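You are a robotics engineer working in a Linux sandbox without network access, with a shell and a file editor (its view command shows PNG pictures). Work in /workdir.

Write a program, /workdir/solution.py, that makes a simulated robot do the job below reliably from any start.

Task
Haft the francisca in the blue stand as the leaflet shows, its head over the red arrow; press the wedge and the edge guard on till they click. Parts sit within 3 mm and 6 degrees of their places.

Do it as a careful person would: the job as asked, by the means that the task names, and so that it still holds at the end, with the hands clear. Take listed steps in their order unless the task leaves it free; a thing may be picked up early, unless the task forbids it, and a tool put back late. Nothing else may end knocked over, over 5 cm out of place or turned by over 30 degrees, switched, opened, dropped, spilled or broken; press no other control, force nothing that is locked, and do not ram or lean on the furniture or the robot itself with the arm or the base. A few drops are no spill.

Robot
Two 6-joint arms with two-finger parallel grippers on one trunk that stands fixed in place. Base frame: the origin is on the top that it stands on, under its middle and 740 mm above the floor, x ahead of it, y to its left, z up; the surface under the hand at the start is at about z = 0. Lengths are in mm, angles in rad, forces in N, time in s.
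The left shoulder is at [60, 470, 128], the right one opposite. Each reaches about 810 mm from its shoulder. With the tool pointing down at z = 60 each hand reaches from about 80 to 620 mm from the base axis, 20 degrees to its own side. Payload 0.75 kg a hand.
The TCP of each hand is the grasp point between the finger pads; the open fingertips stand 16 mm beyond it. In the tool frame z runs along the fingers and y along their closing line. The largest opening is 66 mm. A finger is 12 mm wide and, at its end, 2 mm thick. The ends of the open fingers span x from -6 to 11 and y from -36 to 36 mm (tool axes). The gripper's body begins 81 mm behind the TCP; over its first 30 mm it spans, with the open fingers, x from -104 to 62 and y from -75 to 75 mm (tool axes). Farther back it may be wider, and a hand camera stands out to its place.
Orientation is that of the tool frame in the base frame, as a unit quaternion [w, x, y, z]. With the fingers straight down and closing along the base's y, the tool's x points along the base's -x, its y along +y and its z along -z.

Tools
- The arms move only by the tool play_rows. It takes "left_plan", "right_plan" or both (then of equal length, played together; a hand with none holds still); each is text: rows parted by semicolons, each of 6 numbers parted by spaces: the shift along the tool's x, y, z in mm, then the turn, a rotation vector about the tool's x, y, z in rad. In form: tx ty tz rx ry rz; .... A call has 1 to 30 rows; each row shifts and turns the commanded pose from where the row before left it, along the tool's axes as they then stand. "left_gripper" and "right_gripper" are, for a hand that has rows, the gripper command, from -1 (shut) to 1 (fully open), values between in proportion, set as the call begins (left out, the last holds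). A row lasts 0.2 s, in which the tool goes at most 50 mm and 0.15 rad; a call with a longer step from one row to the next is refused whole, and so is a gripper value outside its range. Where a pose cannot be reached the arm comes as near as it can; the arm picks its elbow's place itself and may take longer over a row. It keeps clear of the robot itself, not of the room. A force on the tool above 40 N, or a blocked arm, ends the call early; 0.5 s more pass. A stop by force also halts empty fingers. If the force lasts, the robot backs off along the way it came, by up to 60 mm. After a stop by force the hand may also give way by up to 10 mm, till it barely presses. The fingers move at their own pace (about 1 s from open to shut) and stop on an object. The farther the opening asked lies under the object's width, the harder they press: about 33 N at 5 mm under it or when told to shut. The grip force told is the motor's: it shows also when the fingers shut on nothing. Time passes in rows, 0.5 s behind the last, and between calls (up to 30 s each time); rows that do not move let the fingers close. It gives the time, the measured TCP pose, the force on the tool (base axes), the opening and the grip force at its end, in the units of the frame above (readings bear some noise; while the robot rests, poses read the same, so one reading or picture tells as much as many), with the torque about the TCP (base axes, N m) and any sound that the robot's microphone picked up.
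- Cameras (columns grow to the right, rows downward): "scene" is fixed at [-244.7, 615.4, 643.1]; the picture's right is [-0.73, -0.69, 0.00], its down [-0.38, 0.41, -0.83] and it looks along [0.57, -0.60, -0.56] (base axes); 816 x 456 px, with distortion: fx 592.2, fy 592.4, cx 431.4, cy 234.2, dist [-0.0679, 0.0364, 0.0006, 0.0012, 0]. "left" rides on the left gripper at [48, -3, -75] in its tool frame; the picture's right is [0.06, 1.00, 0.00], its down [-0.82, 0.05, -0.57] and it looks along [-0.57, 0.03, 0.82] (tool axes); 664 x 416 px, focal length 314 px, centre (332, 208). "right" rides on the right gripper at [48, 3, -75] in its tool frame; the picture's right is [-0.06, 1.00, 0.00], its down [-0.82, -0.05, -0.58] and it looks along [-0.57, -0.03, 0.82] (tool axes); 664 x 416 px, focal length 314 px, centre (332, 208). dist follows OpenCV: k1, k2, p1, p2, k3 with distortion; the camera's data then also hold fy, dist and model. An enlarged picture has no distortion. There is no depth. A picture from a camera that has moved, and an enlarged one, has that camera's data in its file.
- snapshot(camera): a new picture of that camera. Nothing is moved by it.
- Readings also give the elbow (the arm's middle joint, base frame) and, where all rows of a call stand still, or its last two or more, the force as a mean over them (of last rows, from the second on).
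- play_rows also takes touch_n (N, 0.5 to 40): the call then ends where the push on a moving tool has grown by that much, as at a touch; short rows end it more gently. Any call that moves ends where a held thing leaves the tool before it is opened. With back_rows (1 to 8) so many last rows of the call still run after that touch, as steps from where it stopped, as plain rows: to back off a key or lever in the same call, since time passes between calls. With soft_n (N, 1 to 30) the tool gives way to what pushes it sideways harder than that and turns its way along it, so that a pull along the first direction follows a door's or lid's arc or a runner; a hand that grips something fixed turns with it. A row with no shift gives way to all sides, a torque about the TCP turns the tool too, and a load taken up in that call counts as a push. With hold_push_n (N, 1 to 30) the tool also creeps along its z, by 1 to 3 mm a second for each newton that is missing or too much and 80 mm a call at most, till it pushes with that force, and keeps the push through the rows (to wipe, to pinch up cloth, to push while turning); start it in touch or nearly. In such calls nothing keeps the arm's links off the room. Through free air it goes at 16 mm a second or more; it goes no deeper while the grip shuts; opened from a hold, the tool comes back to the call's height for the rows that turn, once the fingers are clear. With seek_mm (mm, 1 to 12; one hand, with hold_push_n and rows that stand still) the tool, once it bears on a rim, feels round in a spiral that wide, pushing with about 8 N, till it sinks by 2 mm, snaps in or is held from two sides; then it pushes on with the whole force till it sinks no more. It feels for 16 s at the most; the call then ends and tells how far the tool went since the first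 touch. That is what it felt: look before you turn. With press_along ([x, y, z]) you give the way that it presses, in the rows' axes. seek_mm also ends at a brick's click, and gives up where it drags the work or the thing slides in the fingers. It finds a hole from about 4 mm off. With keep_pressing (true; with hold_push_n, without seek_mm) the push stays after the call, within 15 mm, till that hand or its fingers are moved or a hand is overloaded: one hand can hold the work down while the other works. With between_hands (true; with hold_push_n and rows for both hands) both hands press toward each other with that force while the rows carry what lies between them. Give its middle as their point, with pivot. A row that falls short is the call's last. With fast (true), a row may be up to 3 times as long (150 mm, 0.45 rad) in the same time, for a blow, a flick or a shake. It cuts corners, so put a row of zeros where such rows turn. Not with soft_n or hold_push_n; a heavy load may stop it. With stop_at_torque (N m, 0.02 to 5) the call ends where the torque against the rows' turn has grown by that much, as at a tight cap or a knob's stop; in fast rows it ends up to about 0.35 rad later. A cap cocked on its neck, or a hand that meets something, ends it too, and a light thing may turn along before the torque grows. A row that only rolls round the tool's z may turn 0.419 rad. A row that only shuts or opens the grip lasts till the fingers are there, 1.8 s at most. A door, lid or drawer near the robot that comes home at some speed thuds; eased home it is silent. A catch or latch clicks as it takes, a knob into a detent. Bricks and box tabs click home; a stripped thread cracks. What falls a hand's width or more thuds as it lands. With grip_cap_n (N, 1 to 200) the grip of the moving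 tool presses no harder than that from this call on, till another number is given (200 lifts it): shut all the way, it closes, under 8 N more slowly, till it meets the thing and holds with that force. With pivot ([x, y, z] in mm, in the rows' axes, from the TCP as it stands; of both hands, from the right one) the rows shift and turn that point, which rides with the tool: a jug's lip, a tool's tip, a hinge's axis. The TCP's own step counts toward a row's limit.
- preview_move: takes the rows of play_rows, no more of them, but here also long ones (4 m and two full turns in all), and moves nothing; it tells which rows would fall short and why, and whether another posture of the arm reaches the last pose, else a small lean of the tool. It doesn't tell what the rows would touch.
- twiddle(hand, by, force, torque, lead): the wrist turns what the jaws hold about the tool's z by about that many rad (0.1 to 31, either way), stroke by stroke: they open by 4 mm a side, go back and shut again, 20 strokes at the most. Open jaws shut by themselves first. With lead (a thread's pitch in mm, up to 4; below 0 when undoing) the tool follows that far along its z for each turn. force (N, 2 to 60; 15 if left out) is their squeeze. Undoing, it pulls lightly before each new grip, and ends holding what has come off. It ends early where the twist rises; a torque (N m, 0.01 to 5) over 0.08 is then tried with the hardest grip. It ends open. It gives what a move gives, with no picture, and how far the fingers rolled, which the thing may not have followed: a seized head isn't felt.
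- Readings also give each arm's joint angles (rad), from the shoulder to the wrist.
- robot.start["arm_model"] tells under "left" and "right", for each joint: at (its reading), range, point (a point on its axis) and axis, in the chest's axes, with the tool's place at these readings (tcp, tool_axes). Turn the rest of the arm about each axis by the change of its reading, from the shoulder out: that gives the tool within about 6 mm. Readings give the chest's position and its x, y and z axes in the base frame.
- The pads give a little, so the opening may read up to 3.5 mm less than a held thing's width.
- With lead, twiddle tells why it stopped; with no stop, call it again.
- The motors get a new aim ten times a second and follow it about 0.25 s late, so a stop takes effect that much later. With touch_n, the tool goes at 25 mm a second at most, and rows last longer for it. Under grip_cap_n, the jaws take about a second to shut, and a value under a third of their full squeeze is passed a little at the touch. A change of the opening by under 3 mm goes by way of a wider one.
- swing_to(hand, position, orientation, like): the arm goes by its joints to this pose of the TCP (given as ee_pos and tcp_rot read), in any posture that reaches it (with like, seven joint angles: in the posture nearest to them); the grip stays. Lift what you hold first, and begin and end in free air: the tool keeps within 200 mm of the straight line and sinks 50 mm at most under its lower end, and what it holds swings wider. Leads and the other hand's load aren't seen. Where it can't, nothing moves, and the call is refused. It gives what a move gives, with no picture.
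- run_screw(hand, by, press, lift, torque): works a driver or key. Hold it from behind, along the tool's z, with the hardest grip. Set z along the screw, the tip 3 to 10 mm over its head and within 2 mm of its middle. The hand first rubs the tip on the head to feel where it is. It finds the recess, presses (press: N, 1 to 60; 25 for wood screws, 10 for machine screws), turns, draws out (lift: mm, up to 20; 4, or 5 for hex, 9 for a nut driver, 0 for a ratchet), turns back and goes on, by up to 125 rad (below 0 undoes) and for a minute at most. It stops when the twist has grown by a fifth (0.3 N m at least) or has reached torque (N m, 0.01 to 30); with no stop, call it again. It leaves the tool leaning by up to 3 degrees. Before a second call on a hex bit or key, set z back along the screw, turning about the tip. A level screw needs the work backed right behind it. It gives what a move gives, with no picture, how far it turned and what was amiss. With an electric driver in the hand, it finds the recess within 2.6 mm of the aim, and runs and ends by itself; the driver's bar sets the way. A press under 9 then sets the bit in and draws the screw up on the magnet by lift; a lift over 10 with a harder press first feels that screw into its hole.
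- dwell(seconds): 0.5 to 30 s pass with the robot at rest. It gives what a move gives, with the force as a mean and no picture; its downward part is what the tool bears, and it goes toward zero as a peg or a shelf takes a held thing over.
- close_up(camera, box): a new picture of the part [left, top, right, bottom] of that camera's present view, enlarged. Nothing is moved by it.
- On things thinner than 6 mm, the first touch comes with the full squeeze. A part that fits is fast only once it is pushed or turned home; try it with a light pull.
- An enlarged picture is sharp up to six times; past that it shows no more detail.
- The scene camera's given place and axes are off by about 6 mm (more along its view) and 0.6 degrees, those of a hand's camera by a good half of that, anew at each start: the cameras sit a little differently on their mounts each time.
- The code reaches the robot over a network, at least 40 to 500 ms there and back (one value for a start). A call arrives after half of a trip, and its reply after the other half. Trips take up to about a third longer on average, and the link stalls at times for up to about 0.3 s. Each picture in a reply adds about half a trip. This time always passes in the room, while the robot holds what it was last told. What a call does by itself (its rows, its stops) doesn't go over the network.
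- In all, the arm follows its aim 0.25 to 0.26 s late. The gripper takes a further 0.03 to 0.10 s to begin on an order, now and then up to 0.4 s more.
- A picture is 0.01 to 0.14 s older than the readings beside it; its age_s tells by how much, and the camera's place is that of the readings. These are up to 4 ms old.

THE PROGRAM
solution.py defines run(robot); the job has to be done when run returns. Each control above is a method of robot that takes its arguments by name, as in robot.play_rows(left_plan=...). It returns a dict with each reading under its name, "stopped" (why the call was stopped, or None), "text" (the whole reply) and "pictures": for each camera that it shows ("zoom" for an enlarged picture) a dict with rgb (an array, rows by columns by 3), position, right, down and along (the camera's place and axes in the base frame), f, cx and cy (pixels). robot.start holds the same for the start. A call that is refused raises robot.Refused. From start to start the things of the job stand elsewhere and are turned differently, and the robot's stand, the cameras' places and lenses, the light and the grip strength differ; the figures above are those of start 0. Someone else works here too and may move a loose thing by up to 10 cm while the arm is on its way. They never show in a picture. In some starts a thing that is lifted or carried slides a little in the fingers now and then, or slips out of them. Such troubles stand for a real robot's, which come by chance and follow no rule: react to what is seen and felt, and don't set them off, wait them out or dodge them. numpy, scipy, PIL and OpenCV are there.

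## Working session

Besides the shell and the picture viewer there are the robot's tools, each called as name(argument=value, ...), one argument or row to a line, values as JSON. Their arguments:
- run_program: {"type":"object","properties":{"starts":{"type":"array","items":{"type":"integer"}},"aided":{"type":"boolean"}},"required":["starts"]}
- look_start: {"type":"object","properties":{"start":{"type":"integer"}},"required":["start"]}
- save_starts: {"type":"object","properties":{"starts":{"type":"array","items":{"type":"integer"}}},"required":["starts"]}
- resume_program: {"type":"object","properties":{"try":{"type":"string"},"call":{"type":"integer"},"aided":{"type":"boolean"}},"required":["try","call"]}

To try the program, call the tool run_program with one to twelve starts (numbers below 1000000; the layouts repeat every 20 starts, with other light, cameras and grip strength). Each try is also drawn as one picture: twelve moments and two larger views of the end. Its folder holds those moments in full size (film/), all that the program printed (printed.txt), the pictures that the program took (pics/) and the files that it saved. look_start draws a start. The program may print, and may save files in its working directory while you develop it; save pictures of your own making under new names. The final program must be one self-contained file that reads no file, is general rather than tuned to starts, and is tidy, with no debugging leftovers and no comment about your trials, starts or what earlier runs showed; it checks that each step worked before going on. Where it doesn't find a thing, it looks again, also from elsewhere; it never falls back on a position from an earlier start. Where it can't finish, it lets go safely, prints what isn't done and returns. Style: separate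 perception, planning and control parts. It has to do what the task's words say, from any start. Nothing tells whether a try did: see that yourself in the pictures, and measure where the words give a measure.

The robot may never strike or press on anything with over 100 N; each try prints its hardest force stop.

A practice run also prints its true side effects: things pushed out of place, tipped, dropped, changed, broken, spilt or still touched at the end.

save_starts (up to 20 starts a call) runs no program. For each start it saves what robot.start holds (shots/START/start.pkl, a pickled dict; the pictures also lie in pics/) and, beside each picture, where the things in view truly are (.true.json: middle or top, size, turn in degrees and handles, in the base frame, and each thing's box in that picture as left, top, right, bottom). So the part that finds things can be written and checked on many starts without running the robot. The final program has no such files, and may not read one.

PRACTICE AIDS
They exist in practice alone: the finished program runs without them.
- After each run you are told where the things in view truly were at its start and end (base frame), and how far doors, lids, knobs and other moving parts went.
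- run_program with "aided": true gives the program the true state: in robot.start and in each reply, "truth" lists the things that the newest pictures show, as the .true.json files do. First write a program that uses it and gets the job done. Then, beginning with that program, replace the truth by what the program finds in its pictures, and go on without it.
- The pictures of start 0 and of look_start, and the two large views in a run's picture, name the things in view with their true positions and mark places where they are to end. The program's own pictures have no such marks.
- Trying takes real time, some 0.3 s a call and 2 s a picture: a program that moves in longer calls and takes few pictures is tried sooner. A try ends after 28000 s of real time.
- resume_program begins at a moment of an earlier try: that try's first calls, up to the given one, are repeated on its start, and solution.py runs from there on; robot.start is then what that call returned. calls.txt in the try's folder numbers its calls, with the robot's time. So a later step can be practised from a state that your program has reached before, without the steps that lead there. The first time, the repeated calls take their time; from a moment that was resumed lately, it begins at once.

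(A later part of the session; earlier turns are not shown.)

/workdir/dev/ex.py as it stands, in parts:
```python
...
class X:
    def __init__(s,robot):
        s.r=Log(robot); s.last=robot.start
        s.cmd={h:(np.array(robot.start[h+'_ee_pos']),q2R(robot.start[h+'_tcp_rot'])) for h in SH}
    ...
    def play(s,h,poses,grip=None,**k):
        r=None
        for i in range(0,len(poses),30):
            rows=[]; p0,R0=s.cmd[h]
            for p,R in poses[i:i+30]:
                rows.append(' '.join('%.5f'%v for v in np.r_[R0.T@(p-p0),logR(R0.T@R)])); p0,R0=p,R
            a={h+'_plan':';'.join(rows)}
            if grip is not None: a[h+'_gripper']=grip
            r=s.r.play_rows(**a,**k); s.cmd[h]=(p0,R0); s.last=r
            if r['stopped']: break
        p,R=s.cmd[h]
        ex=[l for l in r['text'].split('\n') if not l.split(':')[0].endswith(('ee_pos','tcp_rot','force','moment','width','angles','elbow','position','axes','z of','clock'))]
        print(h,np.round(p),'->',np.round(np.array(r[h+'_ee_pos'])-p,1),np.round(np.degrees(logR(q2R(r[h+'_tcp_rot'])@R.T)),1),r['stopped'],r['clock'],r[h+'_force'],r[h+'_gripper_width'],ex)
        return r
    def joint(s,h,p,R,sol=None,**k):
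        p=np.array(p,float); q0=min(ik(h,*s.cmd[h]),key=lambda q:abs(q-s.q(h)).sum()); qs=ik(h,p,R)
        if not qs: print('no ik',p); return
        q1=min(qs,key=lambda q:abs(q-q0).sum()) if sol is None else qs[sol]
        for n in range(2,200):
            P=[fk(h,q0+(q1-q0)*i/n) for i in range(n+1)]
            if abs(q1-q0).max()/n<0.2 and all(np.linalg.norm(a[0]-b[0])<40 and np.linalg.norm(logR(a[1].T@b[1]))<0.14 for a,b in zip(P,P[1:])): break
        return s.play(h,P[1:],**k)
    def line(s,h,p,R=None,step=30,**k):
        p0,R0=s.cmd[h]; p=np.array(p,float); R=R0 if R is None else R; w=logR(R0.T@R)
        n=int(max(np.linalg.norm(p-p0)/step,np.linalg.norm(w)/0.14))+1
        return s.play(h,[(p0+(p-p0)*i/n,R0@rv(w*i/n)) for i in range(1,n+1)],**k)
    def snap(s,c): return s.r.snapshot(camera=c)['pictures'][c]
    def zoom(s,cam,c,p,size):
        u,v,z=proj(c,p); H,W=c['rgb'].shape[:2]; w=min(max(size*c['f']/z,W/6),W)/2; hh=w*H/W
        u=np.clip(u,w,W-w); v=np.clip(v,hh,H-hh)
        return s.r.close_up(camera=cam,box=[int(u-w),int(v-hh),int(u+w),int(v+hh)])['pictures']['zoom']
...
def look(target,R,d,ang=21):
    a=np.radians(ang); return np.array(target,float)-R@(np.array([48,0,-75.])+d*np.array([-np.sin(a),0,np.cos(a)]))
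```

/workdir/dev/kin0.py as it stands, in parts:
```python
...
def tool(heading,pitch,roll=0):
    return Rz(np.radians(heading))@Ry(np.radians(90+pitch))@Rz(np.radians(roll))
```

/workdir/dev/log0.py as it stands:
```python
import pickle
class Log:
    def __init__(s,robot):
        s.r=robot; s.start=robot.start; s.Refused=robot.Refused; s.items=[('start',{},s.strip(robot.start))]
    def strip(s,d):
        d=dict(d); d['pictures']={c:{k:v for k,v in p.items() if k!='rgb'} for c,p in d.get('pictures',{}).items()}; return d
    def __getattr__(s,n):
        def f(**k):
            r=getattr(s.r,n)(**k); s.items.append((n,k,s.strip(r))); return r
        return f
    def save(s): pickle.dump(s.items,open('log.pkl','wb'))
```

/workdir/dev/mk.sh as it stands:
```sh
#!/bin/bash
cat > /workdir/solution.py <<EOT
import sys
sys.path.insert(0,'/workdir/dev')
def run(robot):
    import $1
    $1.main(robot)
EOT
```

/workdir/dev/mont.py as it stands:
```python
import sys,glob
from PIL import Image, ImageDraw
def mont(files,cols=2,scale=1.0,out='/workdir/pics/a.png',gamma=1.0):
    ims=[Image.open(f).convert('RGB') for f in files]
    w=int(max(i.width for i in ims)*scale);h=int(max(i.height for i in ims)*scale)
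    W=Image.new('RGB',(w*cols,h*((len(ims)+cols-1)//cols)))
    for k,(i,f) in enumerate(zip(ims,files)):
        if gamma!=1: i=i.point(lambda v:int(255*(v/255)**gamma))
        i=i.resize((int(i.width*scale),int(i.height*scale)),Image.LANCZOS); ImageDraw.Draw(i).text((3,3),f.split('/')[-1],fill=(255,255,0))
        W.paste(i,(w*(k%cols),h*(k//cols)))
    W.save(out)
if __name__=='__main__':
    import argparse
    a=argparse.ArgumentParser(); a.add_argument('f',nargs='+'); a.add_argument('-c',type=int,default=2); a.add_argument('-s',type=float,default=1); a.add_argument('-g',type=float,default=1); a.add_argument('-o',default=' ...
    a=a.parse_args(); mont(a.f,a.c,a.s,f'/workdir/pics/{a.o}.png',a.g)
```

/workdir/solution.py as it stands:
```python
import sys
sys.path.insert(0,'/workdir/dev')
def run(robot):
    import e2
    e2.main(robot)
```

```bash
cd /workdir; cat runs/004_start17/printed.txt | cut -c1-200
```

```text
left [200. 400. 280.] -> [1.7 1.2 1.8] [-0.5 -0.7  0.5] None 2.3 [1.3, -1.7, 3.6] 66.3 []
right [ 250. -400.  280.] -> [-0.3  0.8 -1.5] [ 1.  -0.3  0.2] None 5.3 [2.0, 2.8, 3.9] 65.9 []
left [295.  84. 178.] -> [-0.4  1.5 -0.4] [ 0.4 -0.   0.1] None 8.6 [-6.8, 11.5, -4.7] 66.3 []
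left [269. 113. 215.] -> [ 1.7 -2.4 -4.3] [ 1.   0.2 -0.3] None 9.9 [5.7, -8.2, 3.1] 66.3 []
left [234.  27. 250.] -> [ 1.1  1.2 -1.7] [ 0.4 -0.2 -0.5] None 13.2 [-4.4, 13.4, -7.3] 66.3 []
left [206. 144. 153.] -> [ 2.3 -1.3 -3.6] [ 0.5 -0.4  1. ] None 16.4 [2.6, -7.3, 0.6] 66.3 []
left [320. 158. 273.] -> [-1.4  0.8 -0.8] [ 0.3 -0.2  0.3] None 19.5 [-6.9, 7.2, -5.1] 66.3 []
left [194. 108. 244.] -> [ 1.3 -1.1 -3.3] [ 0.6 -0.3 -0.2] None 24.0 [3.8, -7.8, 3.6] 66.3 []
left [225.  77. 255.] -> [-1.7  0.3 -2.3] [ 0.2 -0.5  0.2] None 25.9 [-4.1, 10.5, -4.9] 66.3 []
left [204. 127. 210.] -> [ 1.7 -0.5 -2.1] [ 0.8 -0.4  0. ] None 29.3 [3.7, -6.2, 2.5] 66.3 []
left [237.  76. 228.] -> [-2.4  0.4 -0.5] [ 0.6 -0.7  0.2] None 32.8 [-4.3, 10.2, -4.1] 66.3 []
left [301.  87. 208.] -> [-1.3  0.3 -0.1] [ 0.4 -0.3  0.5] None 35.8 [-6.7, 12.1, -4.4] 66.3 []
left [319. 127. 234.] -> [ 2.4 -2.  -5.3] [ 0.8 -0.2  0.6] None 37.4 [7.2, -9.8, 3.9] 66.3 []
left [295. 173. 213.] -> [ 0.3 -2.7 -3.6] [ 0.7 -0.4 -0.7] None 39.0 [5.3, -7.4, 2.7] 66.3 []
left [302. 141. 177.] -> [-2.6  1.2 -1.1] [ 0.4 -0.1  0.7] None 40.4 [-4.9, 6.9, -2.8] 66.3 []
left [227. 163. 247.] -> [ 0.2 -2.6 -4. ] [ 0.3 -0.3 -0.3] None 42.5 [3.8, -6.4, 3.1] 66.3 []
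left [294.  92. 263.] -> [-1.7 -0.6  0.1] [ 0.4 -0.6  0. ] None 44.6 [-7.6, 12.5, -7.9] 66.3 []
left [302. 174. 186.] -> [-0.5 -2.3 -1.9] [ 0.9  0.  -0. ] None 46.9 [5.5, -8.0, 2.7] 66.3 []
left [230.  65. 288.] -> [ 0.7  0.8 -1.6] [ 0.2 -0.2 -0.2] None 50.5 [-6.2, 12.2, -7.8] 66.3 []
left [282. 142. 180.] -> [-1.3 -2.8 -4.9] [0.8 0.1 0.5] None 53.4 [5.0, -8.5, 1.2] 66.3 []
left [235. 136. 191.] -> [ 2.  -1.2 -4.3] [ 0.7 -0.1 -0.4] None 55.3 [4.6, -7.1, 1.8] 66.3 []
left [205.  78. 143.] -> [ 1.1  2.7 -1.3] [ 0.8 -0.3 -0.3] None 57.4 [-1.2, 8.3, -2.4] 66.3 []
left [244. 113. 249.] -> [-1.   0.  -4.4] [ 0.8 -0.4  0.4] None 59.8 [-3.8, 5.2, -5.4] 66.3 []
left [287. 116. 226.] -> [-3.6  0.   0.3] [ 0.5 -0.1  0.4] None 61.7 [-6.7, 8.8, -5.3] 66.3 []
left [200. 400. 280.] -> [ 1.  -0.2  1.4] [-0.3 -0.6 -0.5] None 64.6 [0.6, -1.5, 4.3] 66.3 []
right [272.  15. 222.] -> [-0.1 -0.8  4.2] [-0.1 -0.2  0.1] None 68.2 [-3.7, -9.1, -3.6] 65.9 []
right [250. -43. 183.] -> [-1.5  3.6 -3.3] [-0.7 -0.2  0.5] None 70.3 [2.8, 9.6, 1.4] 65.9 []
right [320.   6. 179.] -> [-4.1 -0.7  2. ] [-0.2 -0.   0.1] None 73.0 [-7.3, -11.6, -5.5] 65.9 []
right [ 248. -102.  142.] -> [-0.6  2.  -0.9] [-0.4 -0.2  1. ] None 75.8 [3.7, 7.0, 0.2] 65.9 []
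right [230.  54. 182.] -> [ 2.1 -0.7  1.5] [-0.3 -0.2  0.5] None 78.9 [-4.5, -16.1, -5.5] 65.9 []
right [256. -26. 191.] -> [-0.6  2.2 -4.7] [-0.6 -0.1 -0.3] None 81.2 [4.3, 11.4, 1.2] 65.9 []
right [220.  26. 241.] -> [ 0.6 -1.2  1. ] [-0.1 -0.4  0.5] None 83.1 [-3.7, -15.0, -6.8] 65.9 []
right [213. 108. 173.] -> [ 2.3 -0.6  0.2] [-0.2 -0.3 -0.4] None 87.4 [-1.6, -13.6, -3.2] 65.9 []
right [224.  15. 233.] -> [-2.4  2.7 -7.2] [-0.8 -0.4 -0.1] None 91.8 [3.8, 17.4, 6.1] 65.9 []
right [190. -51. 220.] -> [ 3.5  1.7 -1.5] [-0.5 -0.2 -0.7] None 93.5 [2.4, 8.5, 2.5] 65.9 []
right [270. -24. 272.] -> [-2.2 -0.1  1.9] [-0.1 -0.4 -0. ] None 95.5 [-7.1, -12.9, -8.3] 65.9 []
right [286.  40. 158.] -> [ 3.9 -2.1  2.3] [-0.1 -0.4  0.2] None 97.4 [0.0, -3.2, -0.1] 65.9 []
right [268.  24. 148.] -> [ 3.7  0.9 -8. ] [-1.1  0.1 -0.5] None 99.1 [5.3, 14.8, 2.3] 65.9 []
right [231. -74. 223.] -> [ 0.5  3.  -2.9] [-0.7 -0.4  0.7] None 100.8 [2.9, 8.5, 2.9] 65.9 []
right [293. -53. 176.] -> [-2.  -3.6 -0.6] [-0.4 -0.1  0.1] None 102.6 [-5.7, -7.8, -1.9] 65.9 []
right [262. -55. 220.] -> [ 1.2 -0.8 -2.8] [ 0.  -0.  -0.9] None 105.9 [3.4, 7.8, 1.3] 65.9 []
right [ 258. -121.  198.] -> [-1.5  0.5 -2.1] [-0.2 -0.6  1.1] None 109.2 [2.2, 5.5, -0.9] 65.9 []
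right [204.  28. 198.] -> [-0.4 -2.  -0.1] [-0.2 -0.2  0.6] None 111.7 [-2.2, -12.2, -4.4] 65.9 []
right [280.  38. 170.] -> [-1.9  0.   1.1] [-0.4 -0.5 -0.4] None 113.8 [-1.6, -5.1, -0.2] 65.9 []
right [322. -28. 187.] -> [-1.   2.5 -4. ] [-0.4  0.2  0.1] None 117.9 [5.7, 10.5, 1.2] 65.9 []
right [224.  96. 143.] -> [ 2.4 -0.4  1.3] [-0.3 -0.4  0.2] None 125.9 [-0.1, -1.6, 1.1] 65.9 []
right [320. -22. 250.] -> [-1.6  2.4 -7.2] [-1.1  0.4 -0.1] None 131.5 [-2.3, -3.0, -4.5] 65.9 []
right [ 250. -400.  280.] -> [0.3 1.6 1.1] [ 0.8 -0.1  1.1] None 134.8 [2.5, 2.0, 4.6] 65.9 []
```

```bash
cd /workdir/dev; python3 mont.py $(ls ../runs/004_start17/pics/*left.png | sed -n '2,7p') $(ls ../runs/004_start17/pics/*right.png | sed -n '2,7p') -c 3 -s 0.8; python3 -c "import sklearn" ; python3 -c "import matplotlib"; python3 -c "import numba"; python3 -c "import torch"; python3 --version
```

```text
Python 3.13.15Traceback (most recent call last):
  File "<string>", line 1, in <module>
    import sklearn
ModuleNotFoundError: No module named 'sklearn'
Traceback (most recent call last):
  File "<string>", line 1, in <module>
    import matplotlib
ModuleNotFoundError: No module named 'matplotlib'
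Traceback (most recent call last):
  File "<string>", line 1, in <module>
    import numba
ModuleNotFoundError: No module named 'numba'
Traceback (most recent call last):
  File "<string>", line 1, in <module>
    import torch
ModuleNotFoundError: No module named 'torch'
```

View /workdir/pics/a.png

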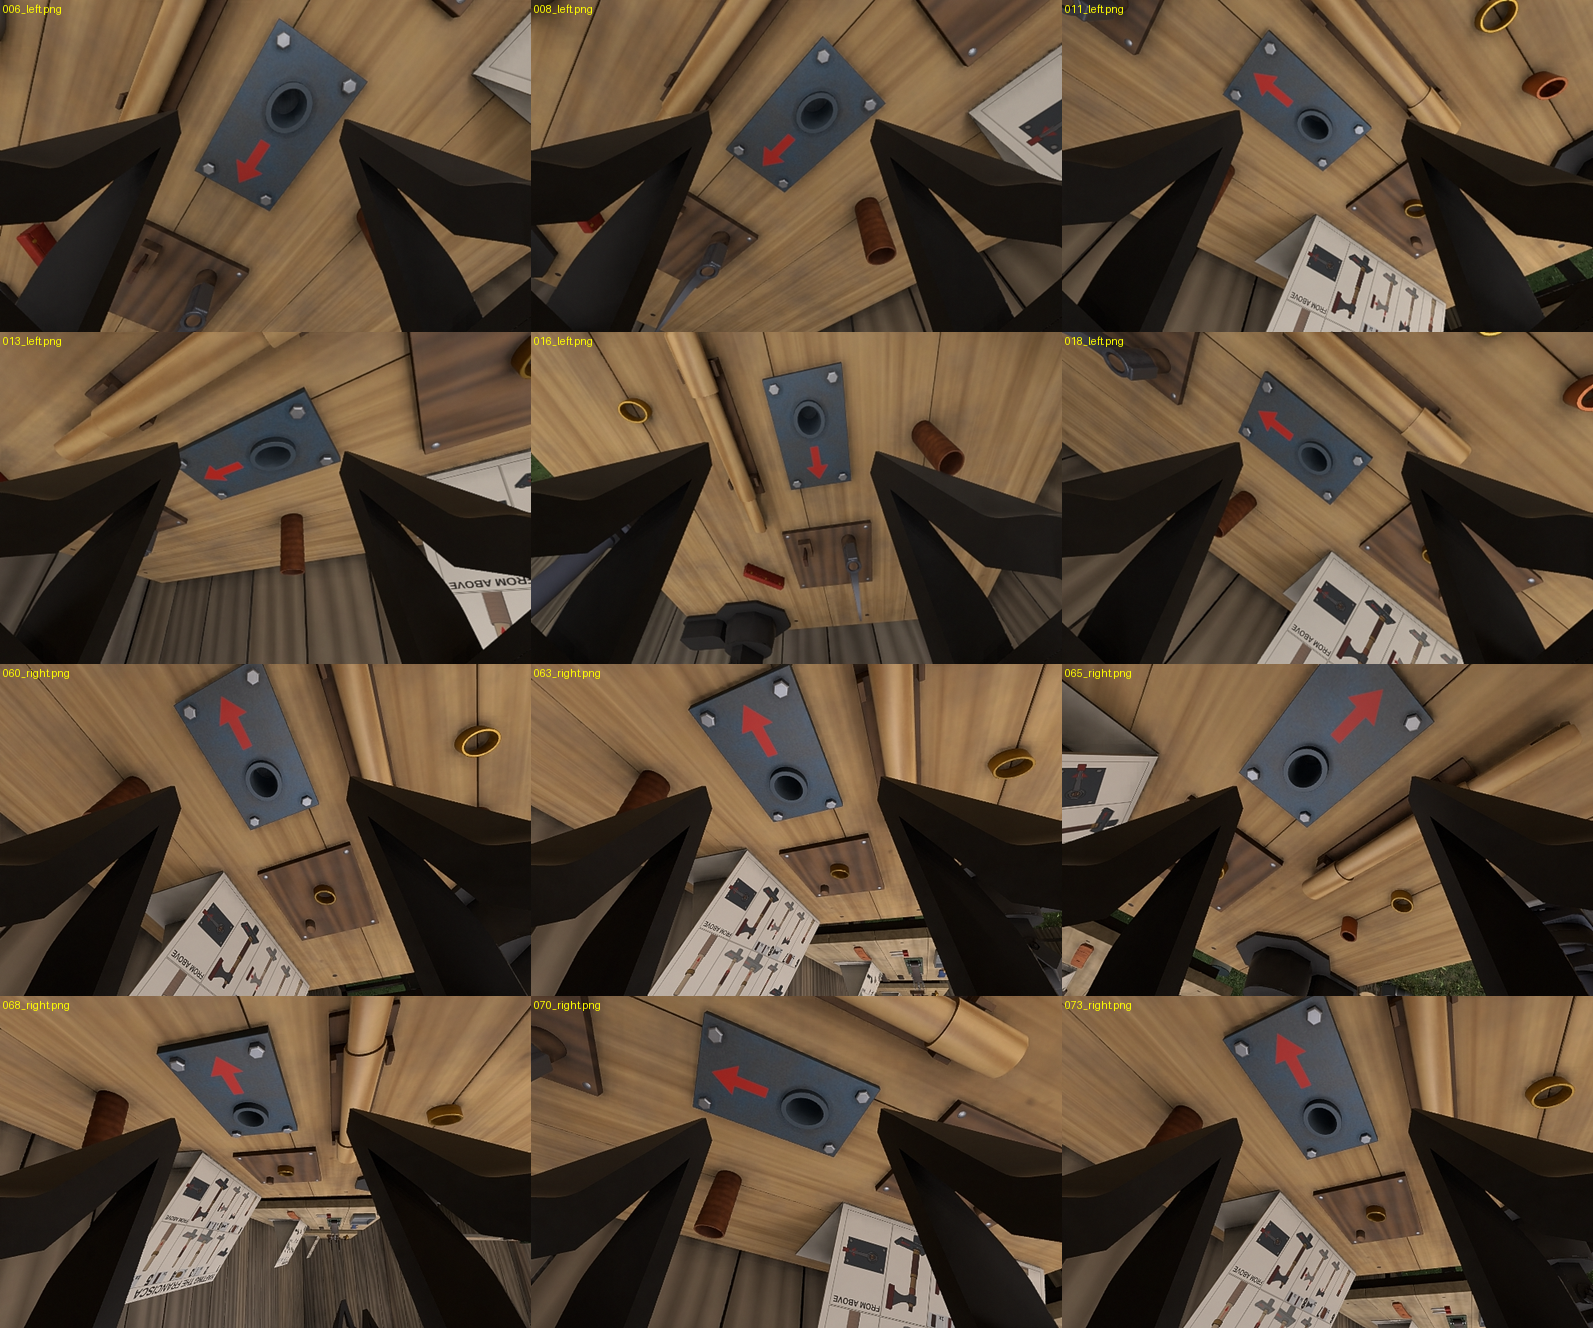

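```bash
cd /workdir/dev; sed -i 's/^        print(h,np.round(p)/        if s.verbose or r["stopped"] or ex: print(h,np.round(p)/; s/s.r=Log(robot); /s.verbose=False; s.r=Log(robot); /' ex.py; cat > e3.py <<'EOF'
from ex import *
def main(robot):
    x=X(robot)
    try: go(x,robot)
    finally: x.r.save()
def view(x,h,t,R,d,size,ang=21,sol=0):
    p=look(t,R,d,ang)
    if x.joint(h,p,R,sol=sol) is None: return
    c=x.snap(h); x.zoom(h,c,t,size)
def go(x,robot):
    T={t['name']:np.array(t['centre']) for t in robot.start['truth']}
    hx,hy,_=T['short hickory haft']; S=np.array([hx+105,hy+46,8.])
    x.joint('left',[200,400,280],tool(-30,80)); x.joint('right',[250,-300,280],tool(20,80))
    g=T['red leather edge guard']; hd=T['blunt francisca head']; w=T['walnut wedge']
    view(x,'right',g,tool(23,110),200,170)
    x.line('right',x.cmd['right'][0]+[0,0,120])
    view(x,'right',[hx,hy-156,25],tool(90,48),170,80,28)
    x.line('right',x.cmd['right'][0]+[0,0,120])
    view(x,'right',[hx,hy-130,25],tool(60,111),180,130)
    view(x,'right',hd+[0,0,20],tool(0,111),240,220)
    view(x,'right',S,tool(60,100),200,120)
    view(x,'right',w,tool(0,90),230,120)
    view(x,'right',hd,tool(0,60),260,220)
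    # gripper pictures
    x.joint('right',[250,-200,280],tool(20,80))
    x.joint('right',[300,-150,250],tool(90,35),sol=0)
    x.joint('left',[300,150,200],tool(0,90),sol=0)
    c=x.snap('right'); x.zoom('right',c,[300,150,280],400)
    x.line('left',[300,150,200],grip=0)
    x.line('left',[300,150,200],grip=-1); x.line('left',[300,150,200],grip=-1)
    x.snap('left'); x.zoom('right',c,[300,150,240],200)
    x.joint('left',[300,150,200],tool(-90,90),sol=0,grip=0)
    x.snap('left'); x.zoom('right',c,[300,150,280],400); x.zoom('right',c,[300,150,240],200)
EOF
./mk.sh e3
```

```text
(no output)
```

run_program(
  starts=[19],
  aided=true,
)

```text
start 19: the program ran to its end; ended at 44 s after 36 calls; force stops 0; side effects: none; picture: runs/005_start19/film.png
truly, at the start (base frame, mm): short hickory haft middle [245.0, 54.0, 25.0], turned 0.0 degrees; brass grip ring middle [529.0, -10.0, 7.0], turned 50.0 degrees; leather grip middle [322.0, 231.0, 55.0], turned -155.0 degrees; brass grip ring middle [139.0, 289.0, 7.0], turned -80.0 degrees; copper collar middle [187.0, 113.0, 14.0], turned 95.0 degrees; blunt francisca head middle [400.0, -224.0, 73.0], turned 91.0 degrees; walnut wedge middle [315.0, -175.0, 32.0], turned -90.0 degrees; red leather edge guard middle [246.0, -295.0, 8.0], turned 113.0 degrees; leaflet middle [546.0, 380.0, 133.0], turned -92.0 degrees
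truly, at the end (base frame, mm): short hickory haft middle [245.0, 54.0, 25.0], turned 0.0 degrees; brass grip ring middle [529.0, -10.0, 7.0], turned 50.0 degrees; leather grip middle [322.0, 231.0, 55.0], turned -155.0 degrees; brass grip ring middle [139.0, 289.0, 7.0], turned -80.0 degrees; copper collar middle [187.0, 113.0, 14.0], turned 95.0 degrees; blunt francisca head middle [400.0, -224.0, 73.0], turned 91.0 degrees; walnut wedge middle [315.0, -175.0, 32.0], turned -90.0 degrees; red leather edge guard middle [246.0, -295.0, 8.0], turned 113.0 degrees; leaflet middle [546.0, 380.0, 133.0], turned -92.0 degrees
no ik [348.04267987  96.60982209 122.12974269]
```

```bash
cd /workdir/dev; ls ../runs/005_start19/pics/*.png | xargs -n1 basename | tr '\n' ' '; python3 mont.py ../runs/005_start19/pics/*zoom.png -c 3 -s 0.9 -g 0.6
```

```text
000_left.png 000_right.png 000_scene.png 005_right.png 006_zoom.png 010_right.png 011_zoom.png 015_right.png 016_zoom.png 018_right.png 019_zoom.png 022_right.png 023_zoom.png 025_right.png 026_zoom.png 031_right.png 032_zoom.png 037_left.png 038_zoom.png 041_left.png 042_zoom.png 043_zoom.png 
```

View /workdir/pics/a.png

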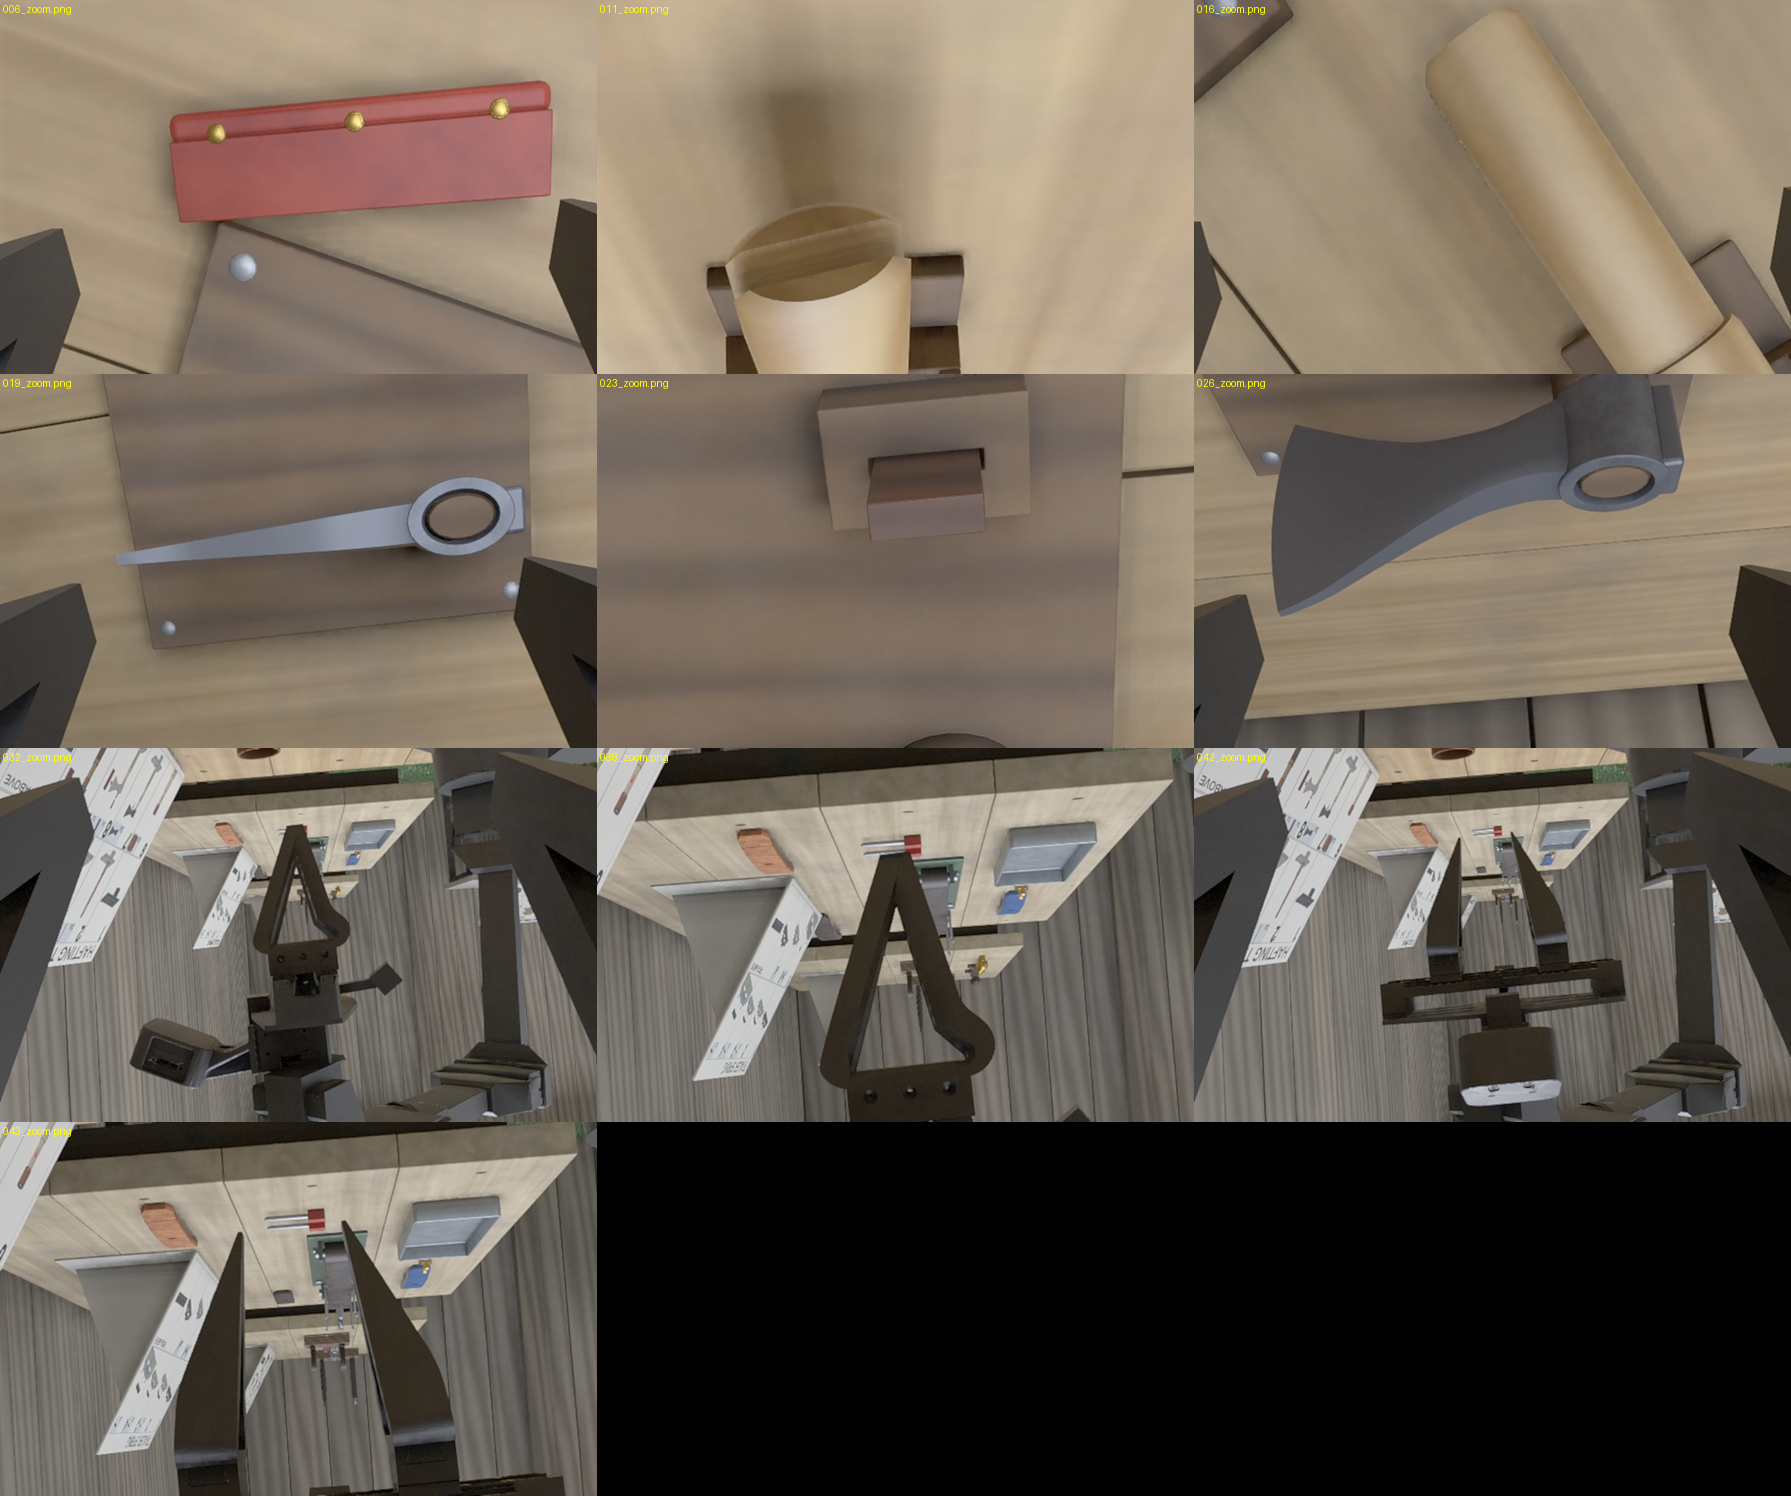

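```bash
cd /workdir/dev; cat > bp.py <<'EOF'
import json,numpy as np
np.set_printoptions(suppress=True,precision=1,linewidth=200)
def cam(f):
    c=json.load(open(f)); return {k:np.array(v) if isinstance(v,list) else v for k,v in c.items()}
def ray(c,u,v): return c['along']+c['right']*(u-c['cx'])/c['f']+c['down']*(v-c['cy'])/c['f']
def bp(c,u,v,val,ax=2):
    d=ray(c,u,v); return c['position']+d*(val-c['position'][ax])/d[ax]
EOF
python3 -c "
from bp import *
P='../runs/003_start19/pics/'
c=cam(P+'007_zoom.json')
print('plate');
for u,v in [(220,669),(419,545),(790,790)]: print(bp(c,u,v-453,8))
print('bolts')
for u,v in [(272,659),(420,566),(738,775),(589,882)]: print(bp(c,u,v-453,13))
print('arrow')
for u,v in [(521,757),(545,742),(618,790),(641,777),(661,837),(574,824),(594,807)]: print(bp(c,u,v-453,8))
print('socket',[bp(c,u,v-453,16) for u,v in [(441,672),(374,668),(510,680)]])
c=cam(P+'009_zoom.json')
print('boardR',bp(c,223,1197-906,10),'screw',bp(c,270,1196-906,11), 'plate',bp(c,61,953-906,8))
print('holder',[bp(c,u,v-906,24) for u,v in [(342,1152),(447,1228),(499,1189)]],bp(c,445,1259-906,10))
print('wedge',[bp(c,u,v-906,53) for u,v in [(400,1095),(415,1081),(469,1120),(455,1133)]])
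c=cam(P+'010_zoom.json'); print('boardR2',bp(c,1405-816,1140-906,10),bp(c,1384-816,1103-906,11))
c=cam(P+'004_zoom.json'); print('boardL',bp(c,440,150,10),bp(c,440,168,0),'cradle',bp(c,362,333,0),bp(c,394,342,6),[bp(c,u,v,22) for u,v in [(362,291),(372,283),(400,303),(391,310)]])
print('haft',[bp(c,u,v,25) for u,v in [(345,190),(475,287)]])
c=cam(P+'006_zoom.json'); print('cradle',bp(c,1135-816,293,6),bp(c,1135-816,303,0),[bp(c,u-816,v,22) for u,v in [(1039,185),(1049,177),(1083,203),(1074,210),(1146,110),(1181,135)]])
print('haft',[bp(c,u-816,v,25) for u,v in [(1169,193),(1354,335)]])
c=cam(P+'008_zoom.json'); e=bp(c,1091-816,615-453,90); print('eye',e)
print([bp(c,u-816,v-453,e[0],0) for u,v in [(1488,738),(1484,790),(1470,840),(1440,905),(1420,722),(1330,712),(1250,700),(1190,678),(1150,655)]])
c=cam('../shots/19/pics/000_scene.json')
print([bp(c,u-816,v-456,10) for u,v in [(1161,645),(1207,617),(1222,682),(1270,655),(1339,778),(1433,850)]])
c=cam('../runs/003_start2/pics/008_zoom.json');e=bp(c,236,577-453,90); print('eye',e)
print([bp(c,u,v-453,e[0]-t,0)-e for u,v,t in [(680,627,1.5),(678,700,1.5),(660,780,1.5),(635,840,1.5),(607,886,1.5),(620,626,2.5),(540,640,3.5),(460,655,4.5),(400,659,5),(340,642,6),(290,620,7),(262,719,7),(330,723,6),(400,742,5),(470,777,4),(540,828,3),(205,718,14),(152,672,7),(133,660,7),(149,558,7)]])
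"

```

```text
plate
[308.8 124.7   8. ]
[406.5 124.6   8. ]
[407.2 -46.6   8. ]
bolts
[321.7 112.3  13. ]
[394.1 112.3  13. ]
[395.7 -33.3  13. ]
[323.3 -32.8  13. ]
arrow
[353.3  24.4   8. ]
[364.5  23.9   8. ]
[365.4  -8.1   8. ]
[375.6  -9.1   8. ]
[359.4 -32.1   8. ]
[343.   -8.9   8. ]
[353.6  -8.    8. ]
socket [array([357.2,  66.1,  16. ]), array([341.9,  83. ,  16. ]), array([371.6,  47.4,  16. ])]
boardR [ 271.5 -145.1   10. ] screw [ 281.3 -154.6   11. ] plate [310.4 -45.6   8. ]
holder [array([ 300.2, -164.1,   24. ]), array([ 300.4, -202. ,   24. ]), array([ 322.9, -203.6,   24. ])] [ 301.4 -203.3   10. ]
wedge [array([ 307.3, -174.4,   53. ]), array([ 314.7, -174.1,   53. ]), array([ 314.3, -193.4,   53. ]), array([ 307.5, -193.6,   53. ])]
boardR2 [ 277.9 -332.    10. ] [ 282.8 -322.1   11. ]
boardL [289.4 203.9  10. ] [290.3 205.5   0. ] cradle [216.2 158.6  -0. ] [217.7 143.    6. ] [array([215.4, 155.7,  22. ]), array([220.3, 156.5,  22. ]), array([221. , 142.7,  22. ]), array([216.7, 142.1,  22. ])]
haft [array([241.1, 196.3,  25. ]), array([242.3, 129.2,  25. ])]
cradle [218.6 -45.8   6. ] [219.5 -45.2   0. ] [array([217.3,  -4.8,  22. ]), array([221.8,  -4.6,  22. ]), array([222.1, -19.2,  22. ]), array([218.1, -19.4,  22. ]), array([263.5,  -4.9,  22. ]), array([264. , -19.8,  22. ])]
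haft [array([242.2, -35.9,  25. ]), array([ 242.5, -110.9,   25. ])]
eye [ 378.2 -191.6   90. ]
[array([ 378.2, -304. ,  131.2]), array([ 378.2, -308.1,  114.2]), array([ 378.2, -309.8,   95.3]), array([ 378.2, -309.4,   67.5]), array([ 378.2, -286.8,  123.1]), array([ 378.2, -264.1,  108.3]), array([ 378.2, -242.6,   95.5]), array([ 378.2, -224.7,   90. ]), array([ 378.2, -211.7,   89.2])]
[array([282.7, 392.4,  10. ]), array([433.3, 409.4,  10. ]), array([300.8, 198.5,  10. ]), array([440.5, 196. ,  10. ]), array([ 283.5, -136.4,   10. ]), array([ 281.1, -327.4,   10. ])]
eye [ 338.9 -178.1   90. ]
[array([  -1.5, -114.4,   40.2]), array([  -1.5, -117.9,   20.5]), array([  -1.5, -118.2,   -3.4]), array([  -1.5, -115.7,  -23.4]), array([  -1.5, -111.7,  -40.3]), array([  -2.5, -101. ,   34.5]), array([ -3.5, -83.2,  22.3]), array([ -4.5, -64.7,   9.2]), array([ -5. , -49.9,   1. ]), array([ -6. , -33.9,  -1. ]), array([ -7. , -20. ,  -0.3]), array([ -7. , -16.7, -33.7]), array([ -6. , -34.9, -26.2]), array([ -5. , -53.8, -23.2]), array([ -4. , -73.1, -24.9]), array([ -3. , -92.8, -31.2]), array([-14. ,  -4.1, -35.7]), array([ -7. ,  16.5, -34.9]), array([ -7. ,  22.5, -33.9]), array([-7. , 21.8, -0.4])]
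```

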